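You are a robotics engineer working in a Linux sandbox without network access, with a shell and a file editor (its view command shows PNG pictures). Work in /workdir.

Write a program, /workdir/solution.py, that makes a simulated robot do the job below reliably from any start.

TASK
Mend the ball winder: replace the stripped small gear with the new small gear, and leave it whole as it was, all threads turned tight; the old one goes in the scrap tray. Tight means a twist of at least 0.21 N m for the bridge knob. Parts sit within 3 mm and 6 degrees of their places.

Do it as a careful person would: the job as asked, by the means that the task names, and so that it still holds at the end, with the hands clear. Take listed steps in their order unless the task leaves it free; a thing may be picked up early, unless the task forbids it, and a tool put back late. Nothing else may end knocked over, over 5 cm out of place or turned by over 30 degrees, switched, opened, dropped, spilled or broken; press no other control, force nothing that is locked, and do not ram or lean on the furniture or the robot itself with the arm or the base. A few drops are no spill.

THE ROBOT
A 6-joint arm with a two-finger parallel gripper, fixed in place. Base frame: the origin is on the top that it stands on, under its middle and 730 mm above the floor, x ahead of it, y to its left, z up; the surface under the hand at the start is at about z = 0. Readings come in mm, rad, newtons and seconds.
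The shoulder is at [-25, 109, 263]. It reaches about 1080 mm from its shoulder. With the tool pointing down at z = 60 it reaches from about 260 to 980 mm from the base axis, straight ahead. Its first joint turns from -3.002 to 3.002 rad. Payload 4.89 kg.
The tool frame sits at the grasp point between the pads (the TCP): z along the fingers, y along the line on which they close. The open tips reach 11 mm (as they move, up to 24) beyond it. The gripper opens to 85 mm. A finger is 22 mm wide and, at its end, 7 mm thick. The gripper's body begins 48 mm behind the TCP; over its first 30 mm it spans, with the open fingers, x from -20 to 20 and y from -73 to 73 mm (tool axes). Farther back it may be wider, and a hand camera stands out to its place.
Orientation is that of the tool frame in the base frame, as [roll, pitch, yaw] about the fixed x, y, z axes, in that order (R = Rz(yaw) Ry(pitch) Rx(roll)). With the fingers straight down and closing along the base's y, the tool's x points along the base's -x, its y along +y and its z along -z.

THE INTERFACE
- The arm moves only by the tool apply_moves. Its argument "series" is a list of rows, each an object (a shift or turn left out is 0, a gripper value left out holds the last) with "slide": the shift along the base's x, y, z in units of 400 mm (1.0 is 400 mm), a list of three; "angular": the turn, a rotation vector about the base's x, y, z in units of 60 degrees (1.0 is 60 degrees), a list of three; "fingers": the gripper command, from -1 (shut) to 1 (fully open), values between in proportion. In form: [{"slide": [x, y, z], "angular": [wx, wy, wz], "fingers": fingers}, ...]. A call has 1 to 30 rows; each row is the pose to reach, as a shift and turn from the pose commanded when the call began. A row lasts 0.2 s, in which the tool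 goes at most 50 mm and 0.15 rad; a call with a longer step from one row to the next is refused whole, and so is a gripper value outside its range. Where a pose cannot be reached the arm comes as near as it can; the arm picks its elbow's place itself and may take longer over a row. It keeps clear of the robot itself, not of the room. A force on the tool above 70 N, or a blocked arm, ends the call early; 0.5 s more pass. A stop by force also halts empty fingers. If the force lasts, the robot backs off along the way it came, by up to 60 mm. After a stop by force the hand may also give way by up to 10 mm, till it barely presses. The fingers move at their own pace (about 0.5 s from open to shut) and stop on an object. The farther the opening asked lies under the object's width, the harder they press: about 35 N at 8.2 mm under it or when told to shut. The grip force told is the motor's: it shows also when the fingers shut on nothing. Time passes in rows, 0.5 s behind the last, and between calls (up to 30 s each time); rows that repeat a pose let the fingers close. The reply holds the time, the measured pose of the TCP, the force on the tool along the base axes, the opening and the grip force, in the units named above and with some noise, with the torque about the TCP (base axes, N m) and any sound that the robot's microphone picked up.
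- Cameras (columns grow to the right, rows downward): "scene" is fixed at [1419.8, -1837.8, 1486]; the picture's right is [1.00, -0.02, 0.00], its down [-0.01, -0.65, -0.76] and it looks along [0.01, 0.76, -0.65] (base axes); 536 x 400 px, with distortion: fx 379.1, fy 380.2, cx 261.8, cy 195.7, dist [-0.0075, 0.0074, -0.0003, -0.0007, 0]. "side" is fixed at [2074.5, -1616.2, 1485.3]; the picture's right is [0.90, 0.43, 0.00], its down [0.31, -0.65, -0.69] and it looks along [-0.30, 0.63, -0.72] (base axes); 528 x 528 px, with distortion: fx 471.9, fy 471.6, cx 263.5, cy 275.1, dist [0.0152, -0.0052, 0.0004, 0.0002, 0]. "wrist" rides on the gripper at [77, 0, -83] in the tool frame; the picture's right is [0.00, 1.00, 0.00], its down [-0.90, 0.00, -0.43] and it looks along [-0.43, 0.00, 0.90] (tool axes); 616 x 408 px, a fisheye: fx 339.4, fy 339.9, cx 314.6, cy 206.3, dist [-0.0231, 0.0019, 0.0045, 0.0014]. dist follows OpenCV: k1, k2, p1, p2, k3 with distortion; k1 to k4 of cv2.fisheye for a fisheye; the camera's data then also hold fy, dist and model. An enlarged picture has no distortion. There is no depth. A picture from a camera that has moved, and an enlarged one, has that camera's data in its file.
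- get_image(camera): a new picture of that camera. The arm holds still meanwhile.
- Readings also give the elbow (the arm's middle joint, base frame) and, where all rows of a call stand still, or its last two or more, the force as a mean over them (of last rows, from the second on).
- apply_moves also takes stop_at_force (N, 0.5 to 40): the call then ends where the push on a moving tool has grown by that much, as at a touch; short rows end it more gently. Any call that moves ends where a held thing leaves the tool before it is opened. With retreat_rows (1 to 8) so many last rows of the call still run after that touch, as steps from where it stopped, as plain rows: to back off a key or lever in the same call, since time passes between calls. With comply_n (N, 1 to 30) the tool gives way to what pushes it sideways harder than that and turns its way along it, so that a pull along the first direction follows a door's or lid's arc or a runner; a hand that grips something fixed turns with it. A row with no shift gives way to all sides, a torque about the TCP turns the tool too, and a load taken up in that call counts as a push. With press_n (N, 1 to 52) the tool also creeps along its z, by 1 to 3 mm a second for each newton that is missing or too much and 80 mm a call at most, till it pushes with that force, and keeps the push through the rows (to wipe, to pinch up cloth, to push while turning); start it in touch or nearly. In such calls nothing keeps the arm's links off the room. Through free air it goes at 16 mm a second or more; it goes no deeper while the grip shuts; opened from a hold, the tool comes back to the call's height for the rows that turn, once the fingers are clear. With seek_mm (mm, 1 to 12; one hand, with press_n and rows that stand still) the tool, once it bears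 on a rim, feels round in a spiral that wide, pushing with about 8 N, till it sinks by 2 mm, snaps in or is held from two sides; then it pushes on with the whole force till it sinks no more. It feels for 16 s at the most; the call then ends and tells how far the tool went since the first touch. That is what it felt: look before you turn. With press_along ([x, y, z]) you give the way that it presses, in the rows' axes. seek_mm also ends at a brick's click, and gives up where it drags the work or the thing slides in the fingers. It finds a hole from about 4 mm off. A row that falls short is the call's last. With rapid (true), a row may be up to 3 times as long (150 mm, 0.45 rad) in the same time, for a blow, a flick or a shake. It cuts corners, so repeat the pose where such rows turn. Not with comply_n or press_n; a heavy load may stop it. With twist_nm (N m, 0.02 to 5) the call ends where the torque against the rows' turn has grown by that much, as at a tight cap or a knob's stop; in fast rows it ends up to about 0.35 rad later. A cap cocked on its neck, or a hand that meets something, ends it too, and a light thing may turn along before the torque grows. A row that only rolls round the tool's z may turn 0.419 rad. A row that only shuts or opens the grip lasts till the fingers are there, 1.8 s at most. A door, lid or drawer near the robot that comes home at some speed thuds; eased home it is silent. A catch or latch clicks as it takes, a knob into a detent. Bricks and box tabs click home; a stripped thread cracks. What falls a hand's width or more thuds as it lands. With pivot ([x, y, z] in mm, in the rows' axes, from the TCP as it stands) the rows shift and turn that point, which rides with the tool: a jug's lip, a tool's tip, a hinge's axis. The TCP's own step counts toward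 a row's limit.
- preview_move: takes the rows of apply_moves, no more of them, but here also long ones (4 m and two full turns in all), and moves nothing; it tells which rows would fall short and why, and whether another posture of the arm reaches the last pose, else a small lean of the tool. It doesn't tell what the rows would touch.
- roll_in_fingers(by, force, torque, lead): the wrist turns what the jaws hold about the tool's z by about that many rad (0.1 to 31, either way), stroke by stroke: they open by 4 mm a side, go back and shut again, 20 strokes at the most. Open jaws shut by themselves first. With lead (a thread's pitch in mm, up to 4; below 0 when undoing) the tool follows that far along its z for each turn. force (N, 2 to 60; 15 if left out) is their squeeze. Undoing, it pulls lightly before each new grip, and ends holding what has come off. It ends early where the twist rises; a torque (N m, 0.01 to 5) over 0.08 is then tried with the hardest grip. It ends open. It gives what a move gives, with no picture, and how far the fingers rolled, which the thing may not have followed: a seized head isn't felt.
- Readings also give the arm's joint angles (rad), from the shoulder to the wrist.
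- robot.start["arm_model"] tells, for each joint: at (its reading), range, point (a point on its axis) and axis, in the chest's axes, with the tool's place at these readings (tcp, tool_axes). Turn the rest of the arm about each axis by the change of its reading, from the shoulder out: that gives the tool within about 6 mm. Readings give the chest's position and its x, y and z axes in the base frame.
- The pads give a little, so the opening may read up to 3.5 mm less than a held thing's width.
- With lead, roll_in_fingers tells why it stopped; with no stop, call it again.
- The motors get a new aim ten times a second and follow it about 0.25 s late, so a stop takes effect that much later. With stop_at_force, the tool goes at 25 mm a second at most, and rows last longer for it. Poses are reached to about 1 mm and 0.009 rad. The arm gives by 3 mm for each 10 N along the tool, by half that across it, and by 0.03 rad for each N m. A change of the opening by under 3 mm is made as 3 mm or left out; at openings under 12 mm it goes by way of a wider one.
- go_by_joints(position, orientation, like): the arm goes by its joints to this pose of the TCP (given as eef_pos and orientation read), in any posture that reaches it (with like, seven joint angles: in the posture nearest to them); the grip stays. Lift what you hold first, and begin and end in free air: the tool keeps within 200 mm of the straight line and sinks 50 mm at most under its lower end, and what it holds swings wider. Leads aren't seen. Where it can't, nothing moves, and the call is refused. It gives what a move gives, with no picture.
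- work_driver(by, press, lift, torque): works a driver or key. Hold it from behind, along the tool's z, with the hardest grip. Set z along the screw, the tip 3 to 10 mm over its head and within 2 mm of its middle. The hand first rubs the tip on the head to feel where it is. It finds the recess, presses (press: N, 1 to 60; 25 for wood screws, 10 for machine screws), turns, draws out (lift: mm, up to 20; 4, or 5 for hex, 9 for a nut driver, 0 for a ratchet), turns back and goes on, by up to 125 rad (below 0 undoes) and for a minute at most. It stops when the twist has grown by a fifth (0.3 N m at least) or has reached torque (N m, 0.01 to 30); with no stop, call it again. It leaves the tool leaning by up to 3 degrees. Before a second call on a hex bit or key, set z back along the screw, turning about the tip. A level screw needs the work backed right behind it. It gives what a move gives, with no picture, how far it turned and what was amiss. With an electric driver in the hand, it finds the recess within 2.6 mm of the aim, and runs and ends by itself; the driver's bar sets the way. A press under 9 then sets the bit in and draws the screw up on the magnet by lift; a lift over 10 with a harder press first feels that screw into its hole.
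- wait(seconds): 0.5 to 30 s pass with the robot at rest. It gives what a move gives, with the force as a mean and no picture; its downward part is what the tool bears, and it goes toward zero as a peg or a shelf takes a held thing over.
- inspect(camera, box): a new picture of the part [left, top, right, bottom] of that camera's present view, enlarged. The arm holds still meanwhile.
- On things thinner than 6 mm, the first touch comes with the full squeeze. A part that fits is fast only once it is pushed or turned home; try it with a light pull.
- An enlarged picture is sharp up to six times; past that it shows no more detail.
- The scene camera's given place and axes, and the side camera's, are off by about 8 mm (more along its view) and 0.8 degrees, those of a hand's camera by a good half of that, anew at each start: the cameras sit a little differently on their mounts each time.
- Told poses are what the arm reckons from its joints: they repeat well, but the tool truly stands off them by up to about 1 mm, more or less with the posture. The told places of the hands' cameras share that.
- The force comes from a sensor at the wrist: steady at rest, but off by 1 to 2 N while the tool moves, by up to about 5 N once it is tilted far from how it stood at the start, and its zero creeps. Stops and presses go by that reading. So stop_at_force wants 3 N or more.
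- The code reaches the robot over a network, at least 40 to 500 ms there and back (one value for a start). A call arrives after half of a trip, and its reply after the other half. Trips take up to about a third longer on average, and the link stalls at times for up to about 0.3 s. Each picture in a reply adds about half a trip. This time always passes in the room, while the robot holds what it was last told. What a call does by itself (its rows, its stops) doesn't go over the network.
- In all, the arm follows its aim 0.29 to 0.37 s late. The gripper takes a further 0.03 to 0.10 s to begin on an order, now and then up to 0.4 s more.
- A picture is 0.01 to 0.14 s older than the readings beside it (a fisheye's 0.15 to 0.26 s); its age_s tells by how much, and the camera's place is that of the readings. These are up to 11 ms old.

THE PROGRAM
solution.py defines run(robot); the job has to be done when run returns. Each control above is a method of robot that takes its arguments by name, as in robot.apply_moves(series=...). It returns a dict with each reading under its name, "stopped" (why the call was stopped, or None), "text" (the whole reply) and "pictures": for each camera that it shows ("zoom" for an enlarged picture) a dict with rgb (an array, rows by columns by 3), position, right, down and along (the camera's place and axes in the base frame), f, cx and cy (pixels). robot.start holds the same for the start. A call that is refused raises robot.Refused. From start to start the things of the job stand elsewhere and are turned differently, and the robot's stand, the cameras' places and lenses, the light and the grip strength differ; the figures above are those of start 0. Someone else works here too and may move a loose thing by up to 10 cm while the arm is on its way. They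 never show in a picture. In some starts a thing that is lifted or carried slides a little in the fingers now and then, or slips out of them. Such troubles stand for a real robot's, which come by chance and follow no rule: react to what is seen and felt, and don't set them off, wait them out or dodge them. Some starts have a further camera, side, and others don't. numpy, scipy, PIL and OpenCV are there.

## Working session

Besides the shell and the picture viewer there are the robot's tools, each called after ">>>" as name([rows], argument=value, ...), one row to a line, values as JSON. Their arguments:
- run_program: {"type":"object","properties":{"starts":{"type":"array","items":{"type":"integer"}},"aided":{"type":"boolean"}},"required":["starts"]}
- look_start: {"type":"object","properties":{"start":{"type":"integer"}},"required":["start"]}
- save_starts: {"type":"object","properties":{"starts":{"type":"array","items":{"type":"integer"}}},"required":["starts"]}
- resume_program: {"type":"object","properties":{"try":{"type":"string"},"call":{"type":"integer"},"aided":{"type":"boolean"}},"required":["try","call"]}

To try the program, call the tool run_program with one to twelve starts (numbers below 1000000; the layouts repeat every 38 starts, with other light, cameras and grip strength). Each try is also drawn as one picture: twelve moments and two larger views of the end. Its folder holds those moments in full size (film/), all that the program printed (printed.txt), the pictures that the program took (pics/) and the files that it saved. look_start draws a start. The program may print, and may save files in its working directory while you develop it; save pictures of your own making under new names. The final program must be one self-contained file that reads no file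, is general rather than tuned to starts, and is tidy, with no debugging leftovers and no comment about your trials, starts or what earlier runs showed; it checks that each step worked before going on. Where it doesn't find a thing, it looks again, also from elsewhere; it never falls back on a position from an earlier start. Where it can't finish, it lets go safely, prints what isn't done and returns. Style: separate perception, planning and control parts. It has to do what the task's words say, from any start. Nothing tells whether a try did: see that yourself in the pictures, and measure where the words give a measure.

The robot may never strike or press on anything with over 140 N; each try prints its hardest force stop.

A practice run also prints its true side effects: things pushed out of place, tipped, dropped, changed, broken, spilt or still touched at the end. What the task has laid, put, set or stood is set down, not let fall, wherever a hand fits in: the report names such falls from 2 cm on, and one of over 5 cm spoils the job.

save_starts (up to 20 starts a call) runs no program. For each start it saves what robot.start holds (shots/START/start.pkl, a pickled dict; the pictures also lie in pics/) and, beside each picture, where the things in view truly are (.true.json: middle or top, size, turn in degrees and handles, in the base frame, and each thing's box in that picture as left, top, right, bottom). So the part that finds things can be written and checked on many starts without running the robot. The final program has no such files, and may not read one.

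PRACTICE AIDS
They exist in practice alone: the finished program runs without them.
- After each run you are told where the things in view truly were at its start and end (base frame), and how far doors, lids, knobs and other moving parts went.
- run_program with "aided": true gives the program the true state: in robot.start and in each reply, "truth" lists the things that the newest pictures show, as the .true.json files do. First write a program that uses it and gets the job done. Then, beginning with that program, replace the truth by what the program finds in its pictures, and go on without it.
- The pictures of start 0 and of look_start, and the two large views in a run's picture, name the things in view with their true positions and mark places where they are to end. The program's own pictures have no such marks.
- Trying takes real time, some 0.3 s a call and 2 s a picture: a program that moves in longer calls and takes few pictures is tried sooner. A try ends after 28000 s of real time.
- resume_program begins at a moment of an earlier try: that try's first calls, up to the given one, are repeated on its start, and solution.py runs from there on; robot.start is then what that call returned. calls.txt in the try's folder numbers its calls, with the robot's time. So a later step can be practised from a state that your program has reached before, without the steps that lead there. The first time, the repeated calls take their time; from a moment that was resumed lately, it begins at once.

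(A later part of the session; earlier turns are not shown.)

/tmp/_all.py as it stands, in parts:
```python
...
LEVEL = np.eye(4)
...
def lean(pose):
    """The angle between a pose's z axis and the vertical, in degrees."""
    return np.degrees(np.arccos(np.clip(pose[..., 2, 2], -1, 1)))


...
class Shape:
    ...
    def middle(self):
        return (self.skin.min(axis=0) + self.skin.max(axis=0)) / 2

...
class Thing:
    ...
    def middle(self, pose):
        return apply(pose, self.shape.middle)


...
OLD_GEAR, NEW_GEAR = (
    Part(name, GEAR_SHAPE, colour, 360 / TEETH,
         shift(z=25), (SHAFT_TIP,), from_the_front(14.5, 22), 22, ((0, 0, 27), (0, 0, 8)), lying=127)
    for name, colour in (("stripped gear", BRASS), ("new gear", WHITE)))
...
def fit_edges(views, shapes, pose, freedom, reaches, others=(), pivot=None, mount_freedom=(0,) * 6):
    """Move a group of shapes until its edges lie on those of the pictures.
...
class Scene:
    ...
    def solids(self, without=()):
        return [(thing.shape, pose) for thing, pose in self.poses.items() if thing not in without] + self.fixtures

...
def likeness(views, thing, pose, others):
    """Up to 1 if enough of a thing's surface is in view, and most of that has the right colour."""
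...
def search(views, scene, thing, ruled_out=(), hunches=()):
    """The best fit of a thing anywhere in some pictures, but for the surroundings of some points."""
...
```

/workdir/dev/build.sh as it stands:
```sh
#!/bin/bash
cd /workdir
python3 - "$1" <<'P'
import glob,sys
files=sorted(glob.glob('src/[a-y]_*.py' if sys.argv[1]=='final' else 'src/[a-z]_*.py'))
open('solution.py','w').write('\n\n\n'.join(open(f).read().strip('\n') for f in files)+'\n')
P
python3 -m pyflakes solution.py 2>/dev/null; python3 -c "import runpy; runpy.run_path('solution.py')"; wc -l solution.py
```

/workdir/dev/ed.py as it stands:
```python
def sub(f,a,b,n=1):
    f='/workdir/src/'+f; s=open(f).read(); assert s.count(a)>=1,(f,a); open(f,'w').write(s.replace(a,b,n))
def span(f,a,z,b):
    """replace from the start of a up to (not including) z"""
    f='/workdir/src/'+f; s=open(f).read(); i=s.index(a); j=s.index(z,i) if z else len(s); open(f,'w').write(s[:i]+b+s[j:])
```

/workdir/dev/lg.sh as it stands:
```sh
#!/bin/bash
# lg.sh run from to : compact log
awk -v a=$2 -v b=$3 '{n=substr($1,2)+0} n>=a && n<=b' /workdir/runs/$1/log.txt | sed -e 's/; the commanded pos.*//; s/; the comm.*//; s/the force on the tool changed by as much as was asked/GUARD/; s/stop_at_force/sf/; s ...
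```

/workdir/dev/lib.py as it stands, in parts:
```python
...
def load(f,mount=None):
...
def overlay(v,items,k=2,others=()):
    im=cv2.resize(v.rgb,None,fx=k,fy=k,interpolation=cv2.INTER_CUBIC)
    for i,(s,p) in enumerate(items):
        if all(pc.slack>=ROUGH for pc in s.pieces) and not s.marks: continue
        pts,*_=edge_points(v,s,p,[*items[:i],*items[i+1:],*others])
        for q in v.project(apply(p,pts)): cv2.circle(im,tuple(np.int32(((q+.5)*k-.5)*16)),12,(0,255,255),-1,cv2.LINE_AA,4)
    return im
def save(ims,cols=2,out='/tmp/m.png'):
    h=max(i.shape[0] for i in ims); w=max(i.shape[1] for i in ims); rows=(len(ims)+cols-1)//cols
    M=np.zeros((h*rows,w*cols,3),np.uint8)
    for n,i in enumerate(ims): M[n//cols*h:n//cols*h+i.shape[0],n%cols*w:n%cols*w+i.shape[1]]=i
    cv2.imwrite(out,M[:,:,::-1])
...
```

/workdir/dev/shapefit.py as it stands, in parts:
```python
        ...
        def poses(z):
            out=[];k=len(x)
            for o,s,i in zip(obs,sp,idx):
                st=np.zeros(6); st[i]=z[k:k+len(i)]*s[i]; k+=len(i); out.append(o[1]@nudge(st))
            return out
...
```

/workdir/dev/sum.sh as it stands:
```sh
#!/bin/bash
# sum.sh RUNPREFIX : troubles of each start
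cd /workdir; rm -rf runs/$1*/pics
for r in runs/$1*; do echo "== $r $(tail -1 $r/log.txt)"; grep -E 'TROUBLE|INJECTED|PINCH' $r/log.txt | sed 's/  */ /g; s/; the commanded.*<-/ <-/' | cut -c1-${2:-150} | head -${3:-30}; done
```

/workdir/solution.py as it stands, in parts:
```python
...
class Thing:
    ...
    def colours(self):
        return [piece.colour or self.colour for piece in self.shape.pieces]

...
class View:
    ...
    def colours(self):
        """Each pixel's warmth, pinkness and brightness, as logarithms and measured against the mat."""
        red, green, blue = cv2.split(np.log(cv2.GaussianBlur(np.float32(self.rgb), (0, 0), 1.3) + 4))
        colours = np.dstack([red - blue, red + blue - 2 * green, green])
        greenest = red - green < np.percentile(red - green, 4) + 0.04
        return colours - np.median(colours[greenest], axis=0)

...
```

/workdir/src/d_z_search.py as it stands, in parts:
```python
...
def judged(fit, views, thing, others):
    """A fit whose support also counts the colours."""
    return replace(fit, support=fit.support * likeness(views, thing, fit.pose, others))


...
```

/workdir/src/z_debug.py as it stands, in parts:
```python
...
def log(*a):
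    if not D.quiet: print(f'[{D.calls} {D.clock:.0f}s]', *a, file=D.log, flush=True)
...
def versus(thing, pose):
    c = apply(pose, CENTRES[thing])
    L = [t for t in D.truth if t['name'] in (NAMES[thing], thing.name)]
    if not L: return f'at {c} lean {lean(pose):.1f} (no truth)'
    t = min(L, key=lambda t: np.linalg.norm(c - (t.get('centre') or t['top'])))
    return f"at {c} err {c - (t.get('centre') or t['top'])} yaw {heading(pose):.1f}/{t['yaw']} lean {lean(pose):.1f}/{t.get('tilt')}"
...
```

```bash
cd /workdir && dev/sum.sh 054_start5021 150 22; dev/sum.sh 054_start5025 150 6; dev/lg.sh 054_start5021 400 760 150 | grep -E 'SEARCH|FIND|TROUBLE|INJ|spot|grasp' | sed 's/(no truth)//' | head -70
```

```text
== runs/054_start5021 [1001 2401s] cpu 516.555736382
[263 575s] INJECTED DROP gear bridge 2 9
[264 581s] TROUBLE it slipped from the fingers <- move/park/travel/fly/follow/run/call
[284 627s] grasp gear bridge [328. 417.7 64.8] [-29.3 30. ] w 54.07317819818918 rest lean 10 PINCH
[295 652s] TROUBLE the fingers missed it <- _run_module_as_main/_run_code/<module>/run/run/move/take
[313 694s] grasp gear bridge [375.8 531.3 49.1] [ 66.9 -10. ] w 43.35756115548692 rest lean 12 PINCH
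[347 766s] INJECTED DROP stripped gear 7 15
[348 773s] TROUBLE it slipped from the fingers <- move/scrap/travel/fly/follow/run/call
[414 949s] TROUBLE the stripped gear was not found <- <module>/run/run/move/recover/find
[464 1100s] TROUBLE the stripped gear was not found <- <module>/run/run/move/recover/find
[526 1295s] TROUBLE the stripped gear was not found <- <module>/run/run/move/recover/find
[580 1469s] grasp stripped gear [390.8 628.7 41. ] [ 0.7 50. ] w 54.23021847916795 rest lean 23 PINCH
[592 1494s] TROUBLE the hand cannot get to the scrap tray <- _run_code/<module>/run/run/move/scrap/place_in_tray
[787 1936s] INJECTED DROP right bridge knob 15 25
[788 1943s] TROUBLE it slipped from the fingers <- put_on/line_up/travel/fly/follow/run/call
== runs/054_start5025 [1128 2613s] cpu 655.138985413
[90 183s] INJECTED DROP platter 6 11
[91 190s] TROUBLE it slipped from the fingers <- move/park/travel/fly/follow/run/call
[111 226s] grasp platter [274.1 296.9 44. ] [ 89.8 -10. ] w 57.898319641293256 rest lean 0 PINCH
[605 1305s] INJECTED DROP winding cone 10 16
[606 1312s] TROUBLE it slipped from the fingers <- put_on/line_up/travel/fly/follow/run/call
[657 1429s] TROUBLE the winding cone was not found <- <module>/run/run/move/recover/find
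[402 929s] SEARCH v_0402 2 stripped gear 0.37 at [492.8 432.1 32.5] lean 58.4 
[414 949s] SEARCH v_0414 8 stripped gear 0.00 at [381.9 633.5 35.1] lean 0.0 
[414 949s] SEARCH v_0414 6 stripped gear 0.26 at [343. 501.3 47.1] lean 108.0 
[414 949s] SEARCH v_0414 6 stripped gear 0.07 at [ 83.4 456.3 126.1] lean 40.7 
[414 949s] TROUBLE the stripped gear was not found <- <module>/run/run/move/recover/find
[414 949s] FIND stripped gear 
[418 976s] SEARCH v_0418 2 stripped gear 0.50 at [389.7 628.6 27.8] lean 125.8 
[430 996s] SEARCH v_0430 8 stripped gear 0.43 at [390.2 628.7 28.4] lean 125.0 
[430 996s] SEARCH v_0430 6 stripped gear 0.11 at [256.8 401.1 36.7] lean 0.0 
[430 996s] SEARCH v_0430 6 stripped gear 0.06 at [ 98.5 343.5 29.9] lean 37.6 
[436 1026s] SEARCH v_0436 3 stripped gear 0.43 at [257.6 465.4 44.9] lean 123.6 
[448 1049s] SEARCH v_0448 8 stripped gear 0.00 at [388.2 635.7 35. ] lean 0.0 
[448 1049s] SEARCH v_0448 7 stripped gear 0.22 at [221.3 649.1 46.9] lean 115.4 
[448 1049s] SEARCH v_0448 7 stripped gear 0.17 at [273.9 655.7 45.1] lean 98.8 
[452 1080s] SEARCH v_0452 2 stripped gear 0.32 at [212. 501.4 40.2] lean 100.1 
[464 1100s] SEARCH v_0464 8 stripped gear 0.00 at [386.8 633. 33.6] lean 0.0 
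[464 1100s] SEARCH v_0464 6 stripped gear 0.05 at [190.5 441.6 38.5] lean 84.2 
[464 1100s] SEARCH v_0464 6 stripped gear 0.04 at [252.7 591.7 83.6] lean 101.2 
[464 1100s] TROUBLE the stripped gear was not found <- <module>/run/run/move/recover/find
[464 1100s] FIND stripped gear 
[468 1136s] SEARCH v_0468 2 stripped gear 0.53 at [389.8 627.9 27.8] lean 123.8 
[480 1156s] SEARCH v_0480 8 stripped gear 0.45 at [390.1 628.7 28. ] lean 125.0 
[480 1156s] SEARCH v_0480 6 stripped gear 0.10 at [221.2 476.3 41.9] lean 126.4 
[480 1156s] SEARCH v_0480 6 stripped gear 0.15 at [207.2 656.7 26.6] lean 0.0 
[486 1189s] SEARCH v_0486 3 stripped gear 0.38 at [264.3 410.9 42. ] lean 111.3 
[498 1212s] SEARCH v_0498 8 stripped gear 0.00 at [387.2 637.7 29.2] lean 0.0 
[498 1212s] SEARCH v_0498 7 stripped gear 0.27 at [ 76.6 465.2 129.3] lean 142.6 
[498 1212s] SEARCH v_0498 7 stripped gear 0.16 at [272.3 654. 43.1] lean 99.8 
[502 1242s] SEARCH v_0502 2 stripped gear 0.46 at [490.8 425.8 32.8] lean 123.7 
[514 1262s] SEARCH v_0514 8 stripped gear 0.00 at [383.3 633.1 36.5] lean 0.0 
[514 1262s] SEARCH v_0514 6 stripped gear 0.33 at [336.4 507. 47.2] lean 95.6 
[526 1295s] SEARCH v_0526 8 stripped gear 0.00 at [386.5 635.5 31.7] lean 0.0 
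[526 1295s] SEARCH v_0526 10 stripped gear 0.05 at [ 97.6 361.4 40.2] lean 94.4 
[526 1295s] TROUBLE the stripped gear was not found <- <module>/run/run/move/recover/find
[526 1295s] FIND stripped gear 
[530 1318s] SEARCH v_0530 2 stripped gear 0.49 at [390. 628.5 28. ] lean 122.8 
[542 1339s] SEARCH v_0542 8 stripped gear 0.54 at [390.5 628.7 28.2] lean 123.0 
[542 1339s] SEARCH v_0542 6 stripped gear 0.25 at [245.7 397.7 33.1] lean 0.0 
[542 1339s] SEARCH v_0542 6 stripped gear 0.00 at [ 26.6 305.6 17.5] lean 0.0 
[548 1374s] SEARCH v_0548 3 stripped gear 0.27 at [324.6 648.2 59.7] lean 63.9 
[548 1374s] SEARCH v_0548 3 stripped gear 0.32 at [259.9 465.9 45.7] lean 121.8 
[560 1401s] SEARCH v_0560 8 stripped gear 0.00 at [386.9 636.2 29.6] lean 0.0 
[560 1401s] SEARCH v_0560 7 stripped gear 0.24 at [221. 650.7 48.2] lean 117.2 
[564 1423s] SEARCH v_0564 2 stripped gear 0.18 at [211.9 442.9 40.9] lean 100.0 
[564 1423s] SEARCH v_0564 2 stripped gear 0.59 at [500.9 418.8 32.6] lean 58.5 
[576 1446s] SEARCH v_0576 8 stripped gear 0.00 at [378.2 635.1 36.5] lean 0.0 
[576 1446s] SEARCH v_0576 6 stripped gear 0.10 at [275.9 586.4 94.9] lean 89.9 
[580 1469s] grasp stripped gear [390.8 628.7 41. ] [ 0.7 50. ] w 54.23021847916795 rest lean 23 PINCH
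[583 1476s] SEARCH v_0583 1 stripped gear 0.65 at [390.2 628.5 28. ] lean 123.4 
[587 1483s] SEARCH v_0587 2 stripped gear 0.58 at [390.2 628.9 27.9] lean 123.3 
[592 1494s] TROUBLE the hand cannot get to the scrap tray <- _run_code/<module>/run/run/move/scrap/place_in_tray
[592 1494s] spot stripped gear [253.2 183. 19.4] lean 23 hand [136.1 -50. ]
[601 1517s] SEARCH v_0601 1 stripped gear 0.70 at [252.9 183.4 26.6] lean 0.0 
[605 1530s] grasp stripped gear [265.6 180.3 46.2] [-12.1 55. ] w 22 rest lean 0 usual
[608 1538s] SEARCH v_0608 1 stripped gear 0.79 at [253.4 183. 27.7] lean 0.0 
[612 1546s] SEARCH v_0612 2 stripped gear 0.20 at [250.6 178.2 26.4] lean 0.0 
[628 1581s] SEARCH v_0628 1 stripped gear 0.78 at [369.8 820.4 30.6] lean 0.1 
[629 1581s] grasp new gear [454.9 335.3 46.2] [ 1. 55.] w 22 rest lean 0 usual
[632 1591s] SEARCH v_0632 1 new gear 0.83 at [442.5 334.7 28.3] lean 0.0 
[636 1599s] SEARCH v_0636 2 new gear 0.83 at [442.2 335. 27.1] lean 0.0 
[654 1642s] SEARCH v_0654 1 new gear 0.84 at [265.1 479.4 53.9] lean 0.0 
[654 1642s] FIND winding cone 
[656 1648s] SEARCH v_0656 1 winding cone 1.00 at [248.5 750.5 51.1] lean 0.0 
[668 1667s] SEARCH v_0668 8 winding cone 1.00 at [248.9 751.1 51.4] lean 0.0 
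[668 1667s] grasp gear bridge [427.9 615.3 32. ] [-90.3 0. ] w 44 rest lean 0 usual
[694 1720s] grasp left bridge knob [332.4 319.2 39.1] [25. 0.] w 26.5 rest lean 0 usual
```

```bash
cd /workdir && grep -n "^POSSIBLE\|^SURE\|CERTAIN.*=" src/*.py | head -3; cat > /tmp/e5.py <<'P'
exec(open('/workdir/dev/lib.py').read())
import os
F=[f'/workdir/runs/054_start5021/v_{n:04d}.pk' for n in range(419,431)]; V=[load(f) for f in F if os.path.exists(f)]
sc=V[0].scene; sc.poses.pop(OLD_GEAR,None)
f=search(V,sc,OLD_GEAR); print(f.support,OLD_GEAR.middle(f.pose),lean(f.pose),'likeness',likeness(V,OLD_GEAR,f.pose,sc.solids()))
ims=[]
for v in V:
    if v.fisheye: continue
    g=fit_edges([v],[(OLD_GEAR.shape,LEVEL)],f.pose,(1,1,1,0,0,0),(1.5,1.0),sc.solids()); print(g.support)
    ims.append(cv2.resize(overlay(v,[(OLD_GEAR.shape,g.pose)],k=1,others=sc.solids()),(460,460),interpolation=cv2.INTER_AREA))
save(ims,4)
P
OMP_NUM_THREADS=1 python3 /tmp/e5.py; dev/lg.sh 054_start5025 596 620 170 | grep -v ' sight' | head -24
```

```text
src/c_perception.py:163:POSSIBLE, SURE, LIKELY, CERTAIN = 0.3, 0.5, 0.7, 0.85   # grades of support
0.43305063 [390.36 628.68  28.39] 125.20444477974942 likeness 1
0.39774957
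0.2966146
0.45352837
0.5843099
[597 1296s] 3 p [248.8 692.3 144.1] o [-1 0] f [ 0.8 1. -0.5] tz -0.01 w 48.9 0.1 
[598 1300s] 14 {'sf': 6.0} p [248.1 692.5 84.7] o [0 0] f [ 0.7 1.2 -0.2] tz 0.0 w 48.9 0.0 
[601 1302s] 3 {'sf': 6.0} p [248.1 692.6 84.8] o [-1 0] f [ 1. 1.3 -0.4] tz -0.01 w 48.9 0.0 
[602 1303s] 3 p [248.1 692.6 84.9] o [-1 0] f [ 0.8 1.3 -0.2] tz -0.01 w 34.8 38.5 
[603 1305s] 5 {'sf': 12} p [248.3 692.3 98.2] o [-1 0] f [ 0.8 1.3 -1.4] tz -0.01 w 34.8 38.6 
[605 1305s] inhand v_0605 winding cone 0.90 slid [ 0.1 0.1 0.1 0.1 -0.1 0. ] at [248.5 692.4 65.1] lean 0.1 (no truth)
[605 1305s] PUT_ON winding cone
[605 1305s] INJECTED DROP winding cone 10 16
[606 1312s] 16 p [265.3 456.2 266.5] o [-1 0] f [ 0.5 1.7 -0.4] tz -0.01 w 0.0 27.3 thud stopped: the held thing left the tool 
[606 1312s] TROUBLE it slipped from the fingers <- put_on/line_up/travel/fly/follow/run/call
[606 1312s] RECOVER winding cone winding cone
[607 1313s] 3 p [265.3 456.2 266.5] o [-1 0] f [ 0.4 1.7 -0.5] tz -0.01 w 49.5 0.1 
[608 1316s] 8 p [265.2 455.9 326.7] o [-1 0] f [ 0.8 1.3 -0.5] tz -0.02 w 49.5 0.0 
[608 1316s] FIND winding cone 
[609 1318s] 7 p [363.5 455.4 205.9] o [ 0 25] f [ 0.5 1.9 -0.6] tz 0.12 w 85.2 0.1 
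[610 1318s] SEARCH v_0610 1 winding cone 0.19 at [307. 504.3 98.5] lean 0.0 (no truth)
[610 1318s] SEARCH v_0610 1 winding cone 0.00 at [315.1 27.9 51. ] lean 0.0 (no truth)
[610 1318s] SEARCH v_0610 1 winding cone 0.26 at [291.9 566.3 51.8] lean 36.2 (no truth)
[611 1324s] 9 p [419.6 257.2 293.1] o [ 0 25] f [ 0.4 0.7 -0.7] tz 0.08 w 85.2 0.0 
[613 1328s] 13 p [424.5 677.8 293.2] o [-1 25] f [ 0.4 1.9 -0.2] tz 0.07 w 85.2 0.1 
[614 1328s] SEARCH v_0614 2 winding cone 0.51 at [219.4 522.9 46.4] lean 53.4 (no truth)
[614 1328s] EXAMINE winding cone at [219.4 522.9 46.4] lean 53.4 (no truth)
[615 1334s] 13 p [226. 539.4 208.2] o [70 0] f [ 0.8 1.4 -0.7] tz -0.01 w 85.2 0.1 
[618 1339s] 21 p [225.6 505.4 207.4] o [-71 0] f [ 0.8 1.8 -0.5] tz -0.01 w 85.2 0.0 
```

View /tmp/m.png

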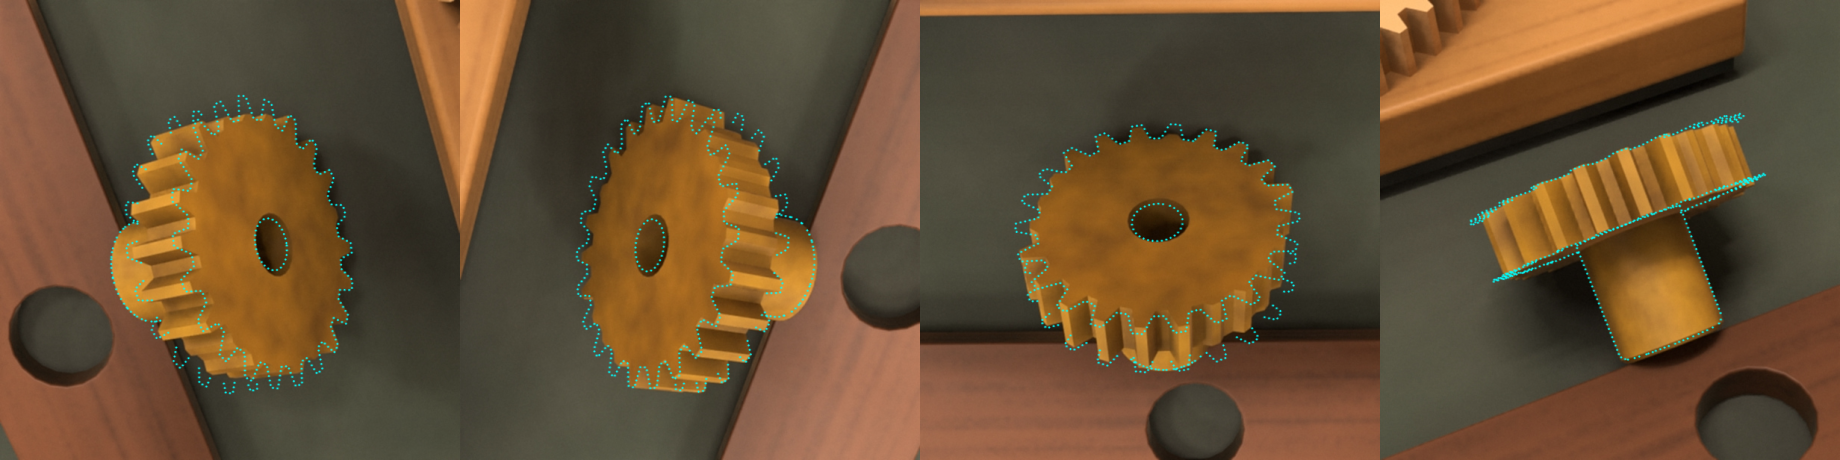

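```bash
cd /workdir && python3 - <<'P'
import re,glob,numpy as np,collections
D=collections.defaultdict(list)
for f in glob.glob('runs/0[3-5]*/log.txt'):
    for l in open(f):
        m=re.search(r'\]\s+(inhand|onpost|sight|SEARCH) v_\d+ (\d )?(stripped gear|new gear) ([\d.]+)',l)
        if m and float(m.group(4))>0.35 and (m.group(1)!='SEARCH' or m.group(2)=='8 '): D[m.group(1),m.group(3)].append(float(m.group(4)))
for k in sorted(D): print(k,len(D[k]),np.percentile(D[k],[5,25,50,75,95]).round(2))
P
```

```text
('SEARCH', 'new gear') 55 [0.85 0.86 0.87 0.88 0.89]
('SEARCH', 'stripped gear') 13 [0.44 0.54 0.63 0.69 0.72]
('inhand', 'new gear') 89 [0.73 0.78 0.8  0.82 0.85]
('inhand', 'stripped gear') 96 [0.64 0.71 0.74 0.76 0.79]
('onpost', 'new gear') 43 [0.83 0.85 0.87 0.88 0.9 ]
('onpost', 'stripped gear') 43 [0.66 0.7  0.73 0.75 0.77]
('sight', 'new gear') 88 [0.76 0.8  0.82 0.85 0.88]
('sight', 'stripped gear') 106 [0.62 0.7  0.73 0.76 0.78]
```

```bash
cd /workdir && python3 - <<'P'
exec(open('/workdir/dev/ed.py').read())
sub('d_z_search.py','''    """A fit whose support also counts the colours."""
    return replace(fit, support=fit.support * likeness(views, thing, fit.pose, others))
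''','''    """A fit whose support also counts the colours, and allows for the teeth that the stripped gear lacks."""
    intact = 0.8 if thing is OLD_GEAR else 1.0
    return replace(fit, support=fit.support / intact * likeness(views, thing, fit.pose, others))
''')
P
OMP_NUM_THREADS=1 python3 /tmp/e5.py | head -1; dev/build.sh final; awk 'length>120' solution.py; cp solution.py /tmp/final_v5.py; rm -rf runs/*/pics; grep -nE "pickle|open\(|Spy|truth|start [0-9]|debug" solution.py; tail -22 solution.py
```

```text
0.5413133 [390.36 628.68  28.39] 125.20444477974942 likeness 1
1961 solution.py
                self.park()
        with suppress(Trouble):
            if self.hold:
                if self.arm.holds:
                    self.arm.creep(raised(self.arm.pose, -self.arm.pose[2, 3]), 4)
                self.release()
            if WINDER in self.scene.poses:
                next(self.tour(self.planner.overviews([(45, 0)])), None)


def run(robot):
    mender = Mender(robot)
    steps = mender.steps()
    try:
        while steps:
            steps[0][1]()
            del steps[0]
        print("The winder is mended.")
    except Trouble as trouble:
        print(f"Stopped, because {trouble}. Not done: {', '.join(words for words, _ in steps)}.")
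    finally:
        mender.withdraw()
```

>>> run_program(starts=[248,249,250,251,252,253,254,255,256,257,258,259])

```text
start 248: the program ran to its end; ended at 1456 s after 614 calls; force stops 0; side effects: none; picture: runs/055_start248/film.png
truly, at the start (base frame, mm): wooden gear middle [265.0, 525.0, 58.0], turned 90.0 degrees; new small gear middle [300.0, 234.0, 27.0], turned -59.0 degrees; gear bridge middle [265.0, 486.0, 61.0], turned 90.0 degrees; platter middle [265.0, 430.0, 75.0], turned 90.0 degrees; winding cone middle [265.0, 430.0, 122.0], turned 90.0 degrees; bridge knob middle [265.0, 610.0, 75.0], turned 90.0 degrees; winder crank middle [288.0, 525.0, 95.0], turned 90.0 degrees; end cap middle [265.0, 430.0, 174.0], turned 90.0 degrees; winder scrap top [370.0, 770.0, 13.0], turned 90.0 degrees; ball winder leaflet middle [7.0, 480.0, 213.0], turned 90.0 degrees
truly, at the end (base frame, mm): wooden gear middle [263.0, 524.0, 58.0], turned 90.0 degrees; new small gear middle [263.0, 429.0, 52.0], turned -58.0 degrees; gear bridge middle [263.0, 485.0, 61.0], turned 90.0 degrees; platter middle [263.0, 429.0, 75.0], turned 91.0 degrees; winding cone middle [263.0, 429.0, 122.0], turned 91.0 degrees; bridge knob middle [262.0, 361.0, 75.0], turned 100.0 degrees; bridge knob middle [264.0, 609.0, 75.0], turned 152.0 degrees; winder crank middle [286.0, 524.0, 95.0], turned 89.0 degrees; end cap middle [263.0, 429.0, 174.0], turned 90.0 degrees; stripped small gear middle [370.0, 770.0, 31.0], turned 50.0 degrees; winder scrap top [370.0, 770.0, 13.0], turned 90.0 degrees; ball winder base middle [263.0, 474.0, 93.0], turned 90.0 degrees; ball winder kit board middle [310.0, 480.0, 5.0], turned 90.0 degrees; ball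 winder leaflet middle [7.0, 480.0, 213.0], turned 90.0 degrees; scrap tray middle [370.0, 770.0, 23.0], turned 90.0 degrees
The winder is mended.

start 249: the program ran to its end; ended at 1630 s after 688 calls; force stops 0; side effects: none; picture: runs/055_start249/film.png
truly, at the start (base frame, mm): wooden gear middle [265.0, 525.0, 58.0], turned 90.0 degrees; new small gear middle [435.0, 379.0, 27.0], turned 24.0 degrees; gear bridge middle [265.0, 486.0, 61.0], turned 90.0 degrees; platter middle [265.0, 430.0, 75.0], turned 90.0 degrees; winding cone middle [265.0, 430.0, 122.0], turned 90.0 degrees; bridge knob middle [265.0, 362.0, 75.0], turned 90.0 degrees; bridge knob middle [265.0, 610.0, 75.0], turned 90.0 degrees; winder crank middle [288.0, 525.0, 95.0], turned 90.0 degrees; end cap middle [265.0, 430.0, 174.0], turned 90.0 degrees; stripped small gear middle [265.0, 430.0, 52.0], turned 90.0 degrees; winder scrap top [370.0, 770.0, 13.0], turned 90.0 degrees; ball winder leaflet middle [7.0, 480.0, 213.0], turned 90.0 degrees; ball winder base middle [265.0, 475.0, 93.0], turned 90.0 degrees; ball winder kit board middle [310.0, 480.0, 5.0], turned 90.0 degrees
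truly, at the end (base frame, mm): wooden gear middle [264.0, 525.0, 58.0], turned 90.0 degrees; new small gear middle [264.0, 430.0, 52.0], turned 25.0 degrees; gear bridge middle [264.0, 487.0, 61.0], turned 90.0 degrees; platter middle [206.0, 158.0, 14.0], turned 90.0 degrees; winding cone middle [404.0, 560.0, 51.0], turned 90.0 degrees; bridge knob middle [263.0, 363.0, 75.0], turned 177.0 degrees; bridge knob middle [265.0, 611.0, 75.0], turned -148.0 degrees; winder crank middle [287.0, 525.0, 95.0], turned 90.0 degrees; end cap middle [392.0, 476.0, 17.0], turned 90.0 degrees; stripped small gear middle [369.0, 771.0, 31.0], turned 50.0 degrees; winder scrap top [370.0, 770.0, 13.0], turned 90.0 degrees; ball winder base middle [264.0, 476.0, 93.0], turned 90.0 degrees; ball winder kit board middle [310.0, 480.0, 5.0], turned 90.0 degrees; ball winder leaflet middle [7.0, 480.0, 213.0], turned 90.0 degrees; scrap tray middle [370.0, 770.0, 23.0], turned 90.0 degrees
platter: the hand has no room to take it
platter: the hand has no room to take it
platter: the hand has no room to take it
platter: the hand has no room to take it
platter: the hand has no room to take it
platter: the hand has no room to take it
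platter: the hand has no room to take it
platter: the hand has no room to take it
platter: the hand has no room to take it
platter: the hand has no room to take it
Stopped, because the platter could not be moved. Not done: put on the platter, put on the winding cone, put on the end cap, check the scrap tray.

start 250: the program ran to its end; ended at 1313 s after 645 calls; force stops 0; side effects: none; picture: runs/055_start250/film.png
truly, at the start (base frame, mm): wooden gear middle [265.0, 525.0, 58.0], turned 90.0 degrees; new small gear middle [451.0, 204.0, 27.0], turned -115.0 degrees; gear bridge middle [265.0, 486.0, 61.0], turned 90.0 degrees; platter middle [265.0, 430.0, 75.0], turned 90.0 degrees; winding cone middle [265.0, 430.0, 122.0], turned 90.0 degrees; bridge knob middle [265.0, 362.0, 75.0], turned 90.0 degrees; bridge knob middle [265.0, 610.0, 75.0], turned 90.0 degrees; winder crank middle [288.0, 525.0, 95.0], turned 90.0 degrees; end cap middle [265.0, 430.0, 174.0], turned 90.0 degrees; stripped small gear middle [265.0, 430.0, 52.0], turned 90.0 degrees; winder scrap top [370.0, 770.0, 13.0], turned 90.0 degrees; ball winder leaflet middle [7.0, 480.0, 213.0], turned 90.0 degrees; ball winder base middle [265.0, 475.0, 93.0], turned 90.0 degrees; ball winder kit board middle [310.0, 480.0, 5.0], turned 90.0 degrees
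truly, at the end (base frame, mm): wooden gear middle [263.0, 525.0, 58.0], turned 90.0 degrees; new small gear middle [262.0, 430.0, 52.0], turned -123.0 degrees; gear bridge middle [263.0, 486.0, 61.0], turned 90.0 degrees; platter middle [263.0, 429.0, 75.0], turned 89.0 degrees; winding cone middle [263.0, 429.0, 122.0], turned 90.0 degrees; bridge knob middle [262.0, 362.0, 75.0], turned 112.0 degrees; bridge knob middle [264.0, 610.0, 75.0], turned 121.0 degrees; winder crank middle [286.0, 525.0, 95.0], turned 90.0 degrees; end cap middle [262.0, 430.0, 174.0], turned 88.0 degrees; stripped small gear middle [369.0, 771.0, 31.0], turned 50.0 degrees; winder scrap top [370.0, 771.0, 13.0], turned 90.0 degrees; ball winder base middle [263.0, 475.0, 93.0], turned 90.0 degrees; ball winder kit board middle [310.0, 481.0, 5.0], turned 90.0 degrees; ball winder leaflet middle [7.0, 480.0, 213.0], turned 90.0 degrees; scrap tray middle [370.0, 771.0, 23.0], turned 90.0 degrees
crank: it does not pop off
The winder is mended.

start 251: the program ran to its end; ended at 1367 s after 615 calls; force stops 0; side effects: none; picture: runs/055_start251/film.png
truly, at the start (base frame, mm): wooden gear middle [265.0, 525.0, 58.0], turned 90.0 degrees; new small gear middle [431.0, 384.0, 27.0], turned 71.0 degrees; gear bridge middle [265.0, 486.0, 61.0], turned 90.0 degrees; platter middle [265.0, 430.0, 75.0], turned 90.0 degrees; winding cone middle [265.0, 430.0, 122.0], turned 90.0 degrees; bridge knob middle [265.0, 362.0, 75.0], turned 90.0 degrees; bridge knob middle [265.0, 610.0, 75.0], turned 90.0 degrees; winder crank middle [288.0, 525.0, 95.0], turned 90.0 degrees; end cap middle [265.0, 430.0, 174.0], turned 90.0 degrees; stripped small gear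 middle [265.0, 430.0, 52.0], turned 90.0 degrees; winder scrap top [370.0, 770.0, 13.0], turned 90.0 degrees; ball winder base middle [265.0, 475.0, 93.0], turned 90.0 degrees; ball winder leaflet middle [7.0, 480.0, 213.0], turned 90.0 degrees; ball winder kit board middle [310.0, 480.0, 5.0], turned 90.0 degrees
truly, at the end (base frame, mm): wooden gear middle [264.0, 523.0, 58.0], turned 89.0 degrees; new small gear middle [264.0, 429.0, 52.0], turned 73.0 degrees; gear bridge middle [264.0, 484.0, 61.0], turned 90.0 degrees; platter middle [264.0, 428.0, 75.0], turned 90.0 degrees; winding cone middle [264.0, 428.0, 122.0], turned 90.0 degrees; bridge knob middle [263.0, 361.0, 75.0], turned 179.0 degrees; bridge knob middle [265.0, 609.0, 75.0], turned -176.0 degrees; winder crank middle [287.0, 523.0, 95.0], turned 90.0 degrees; end cap middle [264.0, 429.0, 174.0], turned 90.0 degrees; stripped small gear middle [370.0, 770.0, 31.0], turned 50.0 degrees; winder scrap top [371.0, 770.0, 13.0], turned 90.0 degrees; ball winder base middle [264.0, 474.0, 93.0], turned 90.0 degrees; ball winder kit board middle [311.0, 480.0, 5.0], turned 90.0 degrees; ball winder leaflet middle [7.0, 480.0, 213.0], turned 90.0 degrees; scrap tray middle [371.0, 770.0, 23.0], turned 90.0 degrees
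The winder is mended.

start 252: the program ran to its end; ended at 1429 s after 631 calls; force stops 0; side effects: none; picture: runs/055_start252/film.png
truly, at the start (base frame, mm): wooden gear middle [265.0, 525.0, 58.0], turned 90.0 degrees; new small gear middle [421.0, 419.0, 27.0], turned -26.0 degrees; gear bridge middle [265.0, 486.0, 61.0], turned 90.0 degrees; platter middle [265.0, 430.0, 75.0], turned 90.0 degrees; winding cone middle [265.0, 430.0, 122.0], turned 90.0 degrees; bridge knob middle [265.0, 362.0, 75.0], turned 90.0 degrees; bridge knob middle [265.0, 610.0, 75.0], turned 90.0 degrees; winder crank middle [288.0, 525.0, 95.0], turned 90.0 degrees; end cap middle [265.0, 430.0, 174.0], turned 90.0 degrees; stripped small gear middle [265.0, 430.0, 52.0], turned 90.0 degrees; winder scrap top [370.0, 770.0, 13.0], turned 90.0 degrees; ball winder base middle [265.0, 475.0, 93.0], turned 90.0 degrees; ball winder kit board middle [310.0, 480.0, 5.0], turned 90.0 degrees; ball winder leaflet middle [7.0, 480.0, 213.0], turned 90.0 degrees
truly, at the end (base frame, mm): wooden gear middle [264.0, 524.0, 58.0], turned 90.0 degrees; new small gear middle [264.0, 429.0, 52.0], turned -25.0 degrees; gear bridge middle [264.0, 485.0, 61.0], turned 90.0 degrees; platter middle [264.0, 429.0, 75.0], turned 90.0 degrees; winding cone middle [264.0, 430.0, 122.0], turned 90.0 degrees; bridge knob middle [264.0, 361.0, 75.0], turned -175.0 degrees; bridge knob middle [265.0, 609.0, 75.0], turned -176.0 degrees; winder crank middle [287.0, 524.0, 95.0], turned 90.0 degrees; end cap middle [264.0, 429.0, 174.0], turned 89.0 degrees; stripped small gear middle [371.0, 770.0, 31.0], turned 50.0 degrees; winder scrap top [371.0, 770.0, 13.0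], turned 90.0 degrees; ball winder base middle [264.0, 474.0, 93.0], turned 90.0 degrees; ball winder kit board middle [310.0, 480.0, 5.0], turned 90.0 degrees; ball winder leaflet middle [7.0, 480.0, 213.0], turned 90.0 degrees; scrap tray middle [371.0, 770.0, 23.0], turned 90.0 degrees
The winder is mended.

start 253: the program ran to its end; ended at 1437 s after 639 calls; force stops 0; side effects: none; picture: runs/055_start253/film.png
truly, at the start (base frame, mm): wooden gear middle [265.0, 475.0, 58.0], turned 90.0 degrees; new small gear middle [415.0, 317.0, 27.0], turned -45.0 degrees; gear bridge middle [265.0, 436.0, 61.0], turned 90.0 degrees; platter middle [265.0, 380.0, 75.0], turned 90.0 degrees; winding cone middle [265.0, 380.0, 122.0], turned 90.0 degrees; bridge knob middle [265.0, 312.0, 75.0], turned 90.0 degrees; bridge knob middle [265.0, 560.0, 75.0], turned 90.0 degrees; winder crank middle [288.0, 475.0, 95.0], turned 90.0 degrees; end cap middle [265.0, 380.0, 174.0], turned 90.0 degrees; stripped small gear middle [265.0, 380.0, 52.0], turned 90.0 degrees; winder scrap top [370.0, 720.0, 13.0], turned 90.0 degrees; ball winder leaflet middle [7.0, 430.0, 213.0], turned 90.0 degrees
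truly, at the end (base frame, mm): wooden gear middle [264.0, 474.0, 58.0], turned 90.0 degrees; new small gear middle [263.0, 379.0, 52.0], turned -41.0 degrees; gear bridge middle [264.0, 434.0, 61.0], turned 89.0 degrees; platter middle [263.0, 379.0, 75.0], turned 90.0 degrees; winding cone middle [263.0, 379.0, 122.0], turned 91.0 degrees; bridge knob middle [263.0, 311.0, 75.0], turned 124.0 degrees; bridge knob middle [264.0, 559.0, 75.0], turned 157.0 degrees; winder crank middle [287.0, 474.0, 95.0], turned 90.0 degrees; end cap middle [263.0, 379.0, 174.0], turned 89.0 degrees; stripped small gear middle [370.0, 721.0, 31.0], turned 75.0 degrees; winder scrap top [371.0, 720.0, 13.0], turned 90.0 degrees; ball winder base middle [264.0, 424.0, 93.0], turned 90.0 degrees; ball winder kit board middle [311.0, 430.0, 5.0], turned 90.0 degrees; ball winder leaflet middle [7.0, 430.0, 213.0], turned 90.0 degrees; scrap tray middle [371.0, 720.0, 23.0], turned 90.0 degrees
The winder is mended.

start 254: the program ran to its end; ended at 1408 s after 687 calls; force stops 0; side effects: none; picture: runs/055_start254/film.png
truly, at the start (base frame, mm): wooden gear middle [265.0, 525.0, 58.0], turned 90.0 degrees; new small gear middle [329.0, 145.0, 27.0], turned 71.0 degrees; gear bridge middle [265.0, 486.0, 61.0], turned 90.0 degrees; platter middle [265.0, 430.0, 75.0], turned 90.0 degrees; winding cone middle [265.0, 430.0, 122.0], turned 90.0 degrees; bridge knob middle [265.0, 362.0, 75.0], turned 90.0 degrees; bridge knob middle [265.0, 610.0, 75.0], turned 90.0 degrees; winder crank middle [288.0, 525.0, 95.0], turned 90.0 degrees; end cap middle [265.0, 430.0, 174.0], turned 90.0 degrees; stripped small gear middle [265.0, 430.0, 52.0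], turned 90.0 degrees; winder scrap top [370.0, 770.0, 13.0], turned 90.0 degrees; ball winder base middle [265.0, 475.0, 93.0], turned 90.0 degrees; ball winder kit board middle [310.0, 480.0, 5.0], turned 90.0 degrees
truly, at the end (base frame, mm): wooden gear middle [263.0, 524.0, 58.0], turned 89.0 degrees; new small gear middle [262.0, 429.0, 52.0], turned 73.0 degrees; gear bridge middle [263.0, 485.0, 61.0], turned 89.0 degrees; platter middle [262.0, 428.0, 75.0], turned 98.0 degrees; winding cone middle [262.0, 429.0, 122.0], turned 94.0 degrees; bridge knob middle [261.0, 361.0, 75.0], turned 108.0 degrees; bridge knob middle [264.0, 609.0, 75.0], turned 97.0 degrees; winder crank middle [286.0, 523.0, 95.0], turned 89.0 degrees; end cap middle [262.0, 429.0, 174.0], turned 89.0 degrees; stripped small gear middle [371.0, 770.0, 31.0], turned 50.0 degrees; winder scrap top [371.0, 770.0, 13.0], turned 90.0 degrees; ball winder base middle [263.0, 474.0, 93.0], turned 89.0 degrees; ball winder kit board middle [310.0, 480.0, 5.0], turned 90.0 degrees; ball winder leaflet middle [7.0, 480.0, 213.0], turned 90.0 degrees; scrap tray middle [371.0, 770.0, 23.0], turned 90.0 degrees
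platter: it slipped from the fingers
right bridge knob: it has to be set down and taken anew
The winder is mended.

start 255: the program ran to its end; ended at 1307 s after 615 calls; force stops 0; side effects: none; picture: runs/055_start255/film.png
truly, at the start (base frame, mm): wooden gear middle [265.0, 525.0, 58.0], turned 90.0 degrees; new small gear middle [425.0, 350.0, 27.0], turned -168.0 degrees; gear bridge middle [265.0, 486.0, 61.0], turned 90.0 degrees; platter middle [265.0, 430.0, 75.0], turned 90.0 degrees; winding cone middle [265.0, 430.0, 122.0], turned 90.0 degrees; bridge knob middle [265.0, 362.0, 75.0], turned 90.0 degrees; bridge knob middle [265.0, 610.0, 75.0], turned 90.0 degrees; winder crank middle [288.0, 525.0, 95.0], turned 90.0 degrees; end cap middle [265.0, 430.0, 174.0], turned 90.0 degrees; stripped small gear middle [265.0, 430.0, 52.0], turned 90.0 degrees; winder scrap top [370.0, 770.0, 13.0], turned 90.0 degrees; ball winder leaflet middle [11.0, 479.0, 213.0], turned 90.0 degrees; ball winder base middle [265.0, 475.0, 93.0], turned 90.0 degrees; ball winder kit board middle [310.0, 480.0, 5.0], turned 90.0 degrees
truly, at the end (base frame, mm): wooden gear middle [264.0, 523.0, 58.0], turned 89.0 degrees; new small gear middle [263.0, 429.0, 52.0], turned -173.0 degrees; gear bridge middle [264.0, 484.0, 61.0], turned 90.0 degrees; platter middle [263.0, 429.0, 75.0], turned 89.0 degrees; winding cone middle [263.0, 428.0, 122.0], turned 91.0 degrees; bridge knob middle [263.0, 361.0, 75.0], turned 121.0 degrees; bridge knob middle [265.0, 609.0, 75.0], turned 127.0 degrees; winder crank middle [287.0, 523.0, 95.0], turned 90.0 degrees; end cap middle [263.0, 429.0, 174.0], turned 90.0 degrees; stripped small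 gear middle [371.0, 771.0, 31.0], turned 50.0 degrees; winder scrap top [371.0, 771.0, 13.0], turned 90.0 degrees; ball winder base middle [264.0, 474.0, 93.0], turned 89.0 degrees; ball winder kit board middle [311.0, 481.0, 5.0], turned 90.0 degrees; ball winder leaflet middle [11.0, 479.0, 213.0], turned 90.0 degrees; scrap tray middle [371.0, 771.0, 23.0], turned 90.0 degrees
The winder is mended.

start 256: the program ran to its end; ended at 1451 s after 614 calls; force stops 0; side effects: none; picture: runs/055_start256/film.png
truly, at the start (base frame, mm): wooden gear middle [265.0, 525.0, 58.0], turned 90.0 degrees; new small gear middle [331.0, 258.0, 27.0], turned 116.0 degrees; gear bridge middle [265.0, 486.0, 61.0], turned 90.0 degrees; platter middle [265.0, 430.0, 75.0], turned 90.0 degrees; winding cone middle [265.0, 430.0, 122.0], turned 90.0 degrees; bridge knob middle [265.0, 362.0, 75.0], turned 90.0 degrees; bridge knob middle [265.0, 610.0, 75.0], turned 90.0 degrees; winder crank middle [288.0, 525.0, 95.0], turned 90.0 degrees; end cap middle [265.0, 430.0, 174.0], turned 90.0 degrees; stripped small gear middle [265.0, 430.0, 52.0], turned 90.0 degrees; winder scrap top [370.0, 770.0, 13.0], turned 90.0 degrees; ball winder kit board middle [310.0, 480.0, 5.0], turned 90.0 degrees; ball winder base middle [265.0, 475.0, 93.0], turned 90.0 degrees
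truly, at the end (base frame, mm): wooden gear middle [264.0, 525.0, 58.0], turned 89.0 degrees; new small gear middle [263.0, 430.0, 52.0], turned 122.0 degrees; gear bridge middle [263.0, 487.0, 61.0], turned 89.0 degrees; platter middle [263.0, 430.0, 75.0], turned 88.0 degrees; winding cone middle [262.0, 430.0, 122.0], turned 91.0 degrees; bridge knob middle [262.0, 362.0, 75.0], turned 140.0 degrees; bridge knob middle [265.0, 610.0, 75.0], turned -176.0 degrees; winder crank middle [287.0, 525.0, 95.0], turned 89.0 degrees; end cap middle [263.0, 430.0, 174.0], turned 89.0 degrees; stripped small gear middle [371.0, 771.0, 31.0], turned 50.0 degrees; winder scrap top [371.0, 771.0, 13.0], turned 90.0 degrees; ball winder base middle [263.0, 475.0, 93.0], turned 89.0 degrees; ball winder kit board middle [311.0, 481.0, 5.0], turned 90.0 degrees; ball winder leaflet middle [7.0, 480.0, 213.0], turned 90.0 degrees; scrap tray middle [371.0, 771.0, 23.0], turned 90.0 degrees
The winder is mended.

start 257: the program ran to its end; ended at 1763 s after 756 calls; force stops 0; side effects: none; picture: runs/055_start257/film.png
truly, at the start (base frame, mm): wooden gear middle [265.0, 525.0, 58.0], turned 90.0 degrees; new small gear middle [319.0, 270.0, 27.0], turned -21.0 degrees; gear bridge middle [265.0, 486.0, 61.0], turned 90.0 degrees; platter middle [265.0, 430.0, 75.0], turned 90.0 degrees; winding cone middle [265.0, 430.0, 122.0], turned 90.0 degrees; bridge knob middle [265.0, 362.0, 75.0], turned 90.0 degrees; bridge knob middle [265.0, 610.0, 75.0], turned 90.0 degrees; winder crank middle [288.0, 525.0, 95.0], turned 90.0 degrees; stripped small gear middle [265.0, 430.0, 52.0], turned 90.0 degrees; winder scrap top [370.0, 770.0, 13.0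], turned 90.0 degrees; ball winder leaflet middle [8.0, 480.0, 213.0], turned 91.0 degrees; ball winder base middle [265.0, 475.0, 93.0], turned 90.0 degrees
truly, at the end (base frame, mm): wooden gear middle [264.0, 524.0, 58.0], turned 89.0 degrees; new small gear middle [263.0, 429.0, 52.0], turned -25.0 degrees; gear bridge middle [264.0, 484.0, 61.0], turned 89.0 degrees; platter middle [226.0, 138.0, 14.0], turned 82.0 degrees; winding cone middle [260.0, 692.0, 51.0], turned 90.0 degrees; bridge knob middle [262.0, 361.0, 75.0], turned 156.0 degrees; bridge knob middle [265.0, 609.0, 75.0], turned 123.0 degrees; winder crank middle [287.0, 523.0, 95.0], turned 89.0 degrees; end cap middle [405.0, 260.0, 17.0], turned 90.0 degrees; stripped small gear middle [371.0, 770.0, 31.0], turned 50.0 degrees; winder scrap top [371.0, 770.0, 13.0], turned 90.0 degrees; ball winder base middle [264.0, 474.0, 93.0], turned 89.0 degrees; ball winder kit board middle [311.0, 480.0, 5.0], turned 90.0 degrees; ball winder leaflet middle [8.0, 480.0, 213.0], turned 91.0 degrees; scrap tray middle [371.0, 770.0, 23.0], turned 90.0 degrees
platter: it slipped from the fingers
platter: the hand has no room to take it
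platter: the hand has no room to take it
platter: the hand has no room to take it
platter: the hand has no room to take it
platter: the hand has no room to take it
platter: the hand has no room to take it
platter: the hand has no room to take it
platter: the hand has no room to take it
platter: the hand has no room to take it
platter: the hand has no room to take it
Stopped, because the platter could not be moved. Not done: put on the platter, put on the winding cone, put on the end cap, check the scrap tray.

start 258: the program ran to its end; ended at 1269 s after 614 calls; force stops 0; side effects: none; picture: runs/055_start258/film.png
truly, at the start (base frame, mm): wooden gear middle [215.0, 575.0, 58.0], turned 90.0 degrees; new small gear middle [392.0, 287.0, 27.0], turned -94.0 degrees; gear bridge middle [215.0, 536.0, 61.0], turned 90.0 degrees; platter middle [215.0, 480.0, 75.0], turned 90.0 degrees; winding cone middle [215.0, 480.0, 122.0], turned 90.0 degrees; bridge knob middle [215.0, 412.0, 75.0], turned 90.0 degrees; bridge knob middle [215.0, 660.0, 75.0], turned 90.0 degrees; winder crank middle [238.0, 575.0, 95.0], turned 90.0 degrees; end cap middle [215.0, 480.0, 174.0], turned 90.0 degrees; stripped small gear middle [215.0, 480.0, 52.0], turned 90.0 degrees; winder scrap top [320.0, 820.0, 13.0], turned 90.0 degrees; ball winder leaflet middle [-43.0, 530.0, 213.0], turned 90.0 degrees; ball winder base middle [215.0, 525.0, 93.0], turned 90.0 degrees; ball winder kit board middle [260.0, 530.0, 5.0], turned 90.0 degrees
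truly, at the end (base frame, mm): wooden gear middle [213.0, 575.0, 58.0], turned 90.0 degrees; new small gear middle [213.0, 480.0, 52.0], turned -90.0 degrees; gear bridge middle [213.0, 536.0, 61.0], turned 90.0 degrees; platter middle [213.0, 481.0, 75.0], turned 89.0 degrees; winding cone middle [213.0, 479.0, 122.0], turned 90.0 degrees; bridge knob middle [213.0, 412.0, 75.0], turned -176.0 degrees; bridge knob middle [214.0, 660.0, 75.0], turned -177.0 degrees; winder crank middle [236.0, 575.0, 95.0], turned 91.0 degrees; end cap middle [213.0, 480.0, 174.0], turned 90.0 degrees; stripped small gear middle [321.0, 821.0, 31.0], turned 50.0 degrees; winder scrap top [320.0, 820.0, 13.0], turned 90.0 degrees; ball winder base middle [213.0, 525.0, 93.0], turned 90.0 degrees; ball winder kit board middle [260.0, 530.0, 5.0], turned 90.0 degrees; ball winder leaflet middle [-43.0, 530.0, 213.0], turned 90.0 degrees; scrap tray middle [320.0, 820.0, 23.0], turned 90.0 degrees
The winder is mended.

start 259: the program ran to its end; ended at 1337 s after 614 calls; force stops 0; side effects: none; picture: runs/055_start259/film.png
truly, at the start (base frame, mm): wooden gear middle [265.0, 525.0, 58.0], turned 90.0 degrees; new small gear middle [401.0, 495.0, 27.0], turned 169.0 degrees; gear bridge middle [265.0, 486.0, 61.0], turned 90.0 degrees; platter middle [265.0, 430.0, 75.0], turned 90.0 degrees; winding cone middle [265.0, 430.0, 122.0], turned 90.0 degrees; bridge knob middle [265.0, 362.0, 75.0], turned 90.0 degrees; bridge knob middle [265.0, 610.0, 75.0], turned 90.0 degrees; winder crank middle [288.0, 525.0, 95.0], turned 90.0 degrees; end cap middle [265.0, 430.0, 174.0], turned 90.0 degrees; stripped small gear middle [265.0, 430.0,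 52.0], turned 90.0 degrees; winder scrap top [370.0, 770.0, 13.0], turned 90.0 degrees; ball winder kit board middle [310.0, 480.0, 5.0], turned 90.0 degrees; ball winder base middle [265.0, 475.0, 93.0], turned 90.0 degrees
truly, at the end (base frame, mm): wooden gear middle [264.0, 525.0, 58.0], turned 90.0 degrees; new small gear middle [264.0, 431.0, 52.0], turned 172.0 degrees; gear bridge middle [264.0, 487.0, 61.0], turned 90.0 degrees; platter middle [264.0, 430.0, 75.0], turned 88.0 degrees; winding cone middle [264.0, 430.0, 122.0], turned 90.0 degrees; bridge knob middle [264.0, 363.0, 75.0], turned -177.0 degrees; bridge knob middle [264.0, 611.0, 75.0], turned -178.0 degrees; winder crank middle [287.0, 526.0, 95.0], turned 90.0 degrees; end cap middle [264.0, 431.0, 174.0], turned 90.0 degrees; stripped small gear middle [369.0, 771.0, 31.0], turned 50.0 degrees; winder scrap top [370.0, 770.0, 13.0], turned 90.0 degrees; ball winder base middle [264.0, 476.0, 93.0], turned 90.0 degrees; ball winder kit board middle [310.0, 480.0, 5.0], turned 90.0 degrees; ball winder leaflet middle [7.0, 480.0, 213.0], turned 90.0 degrees; scrap tray middle [370.0, 770.0, 23.0], turned 90.0 degrees
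The winder is mended.
```

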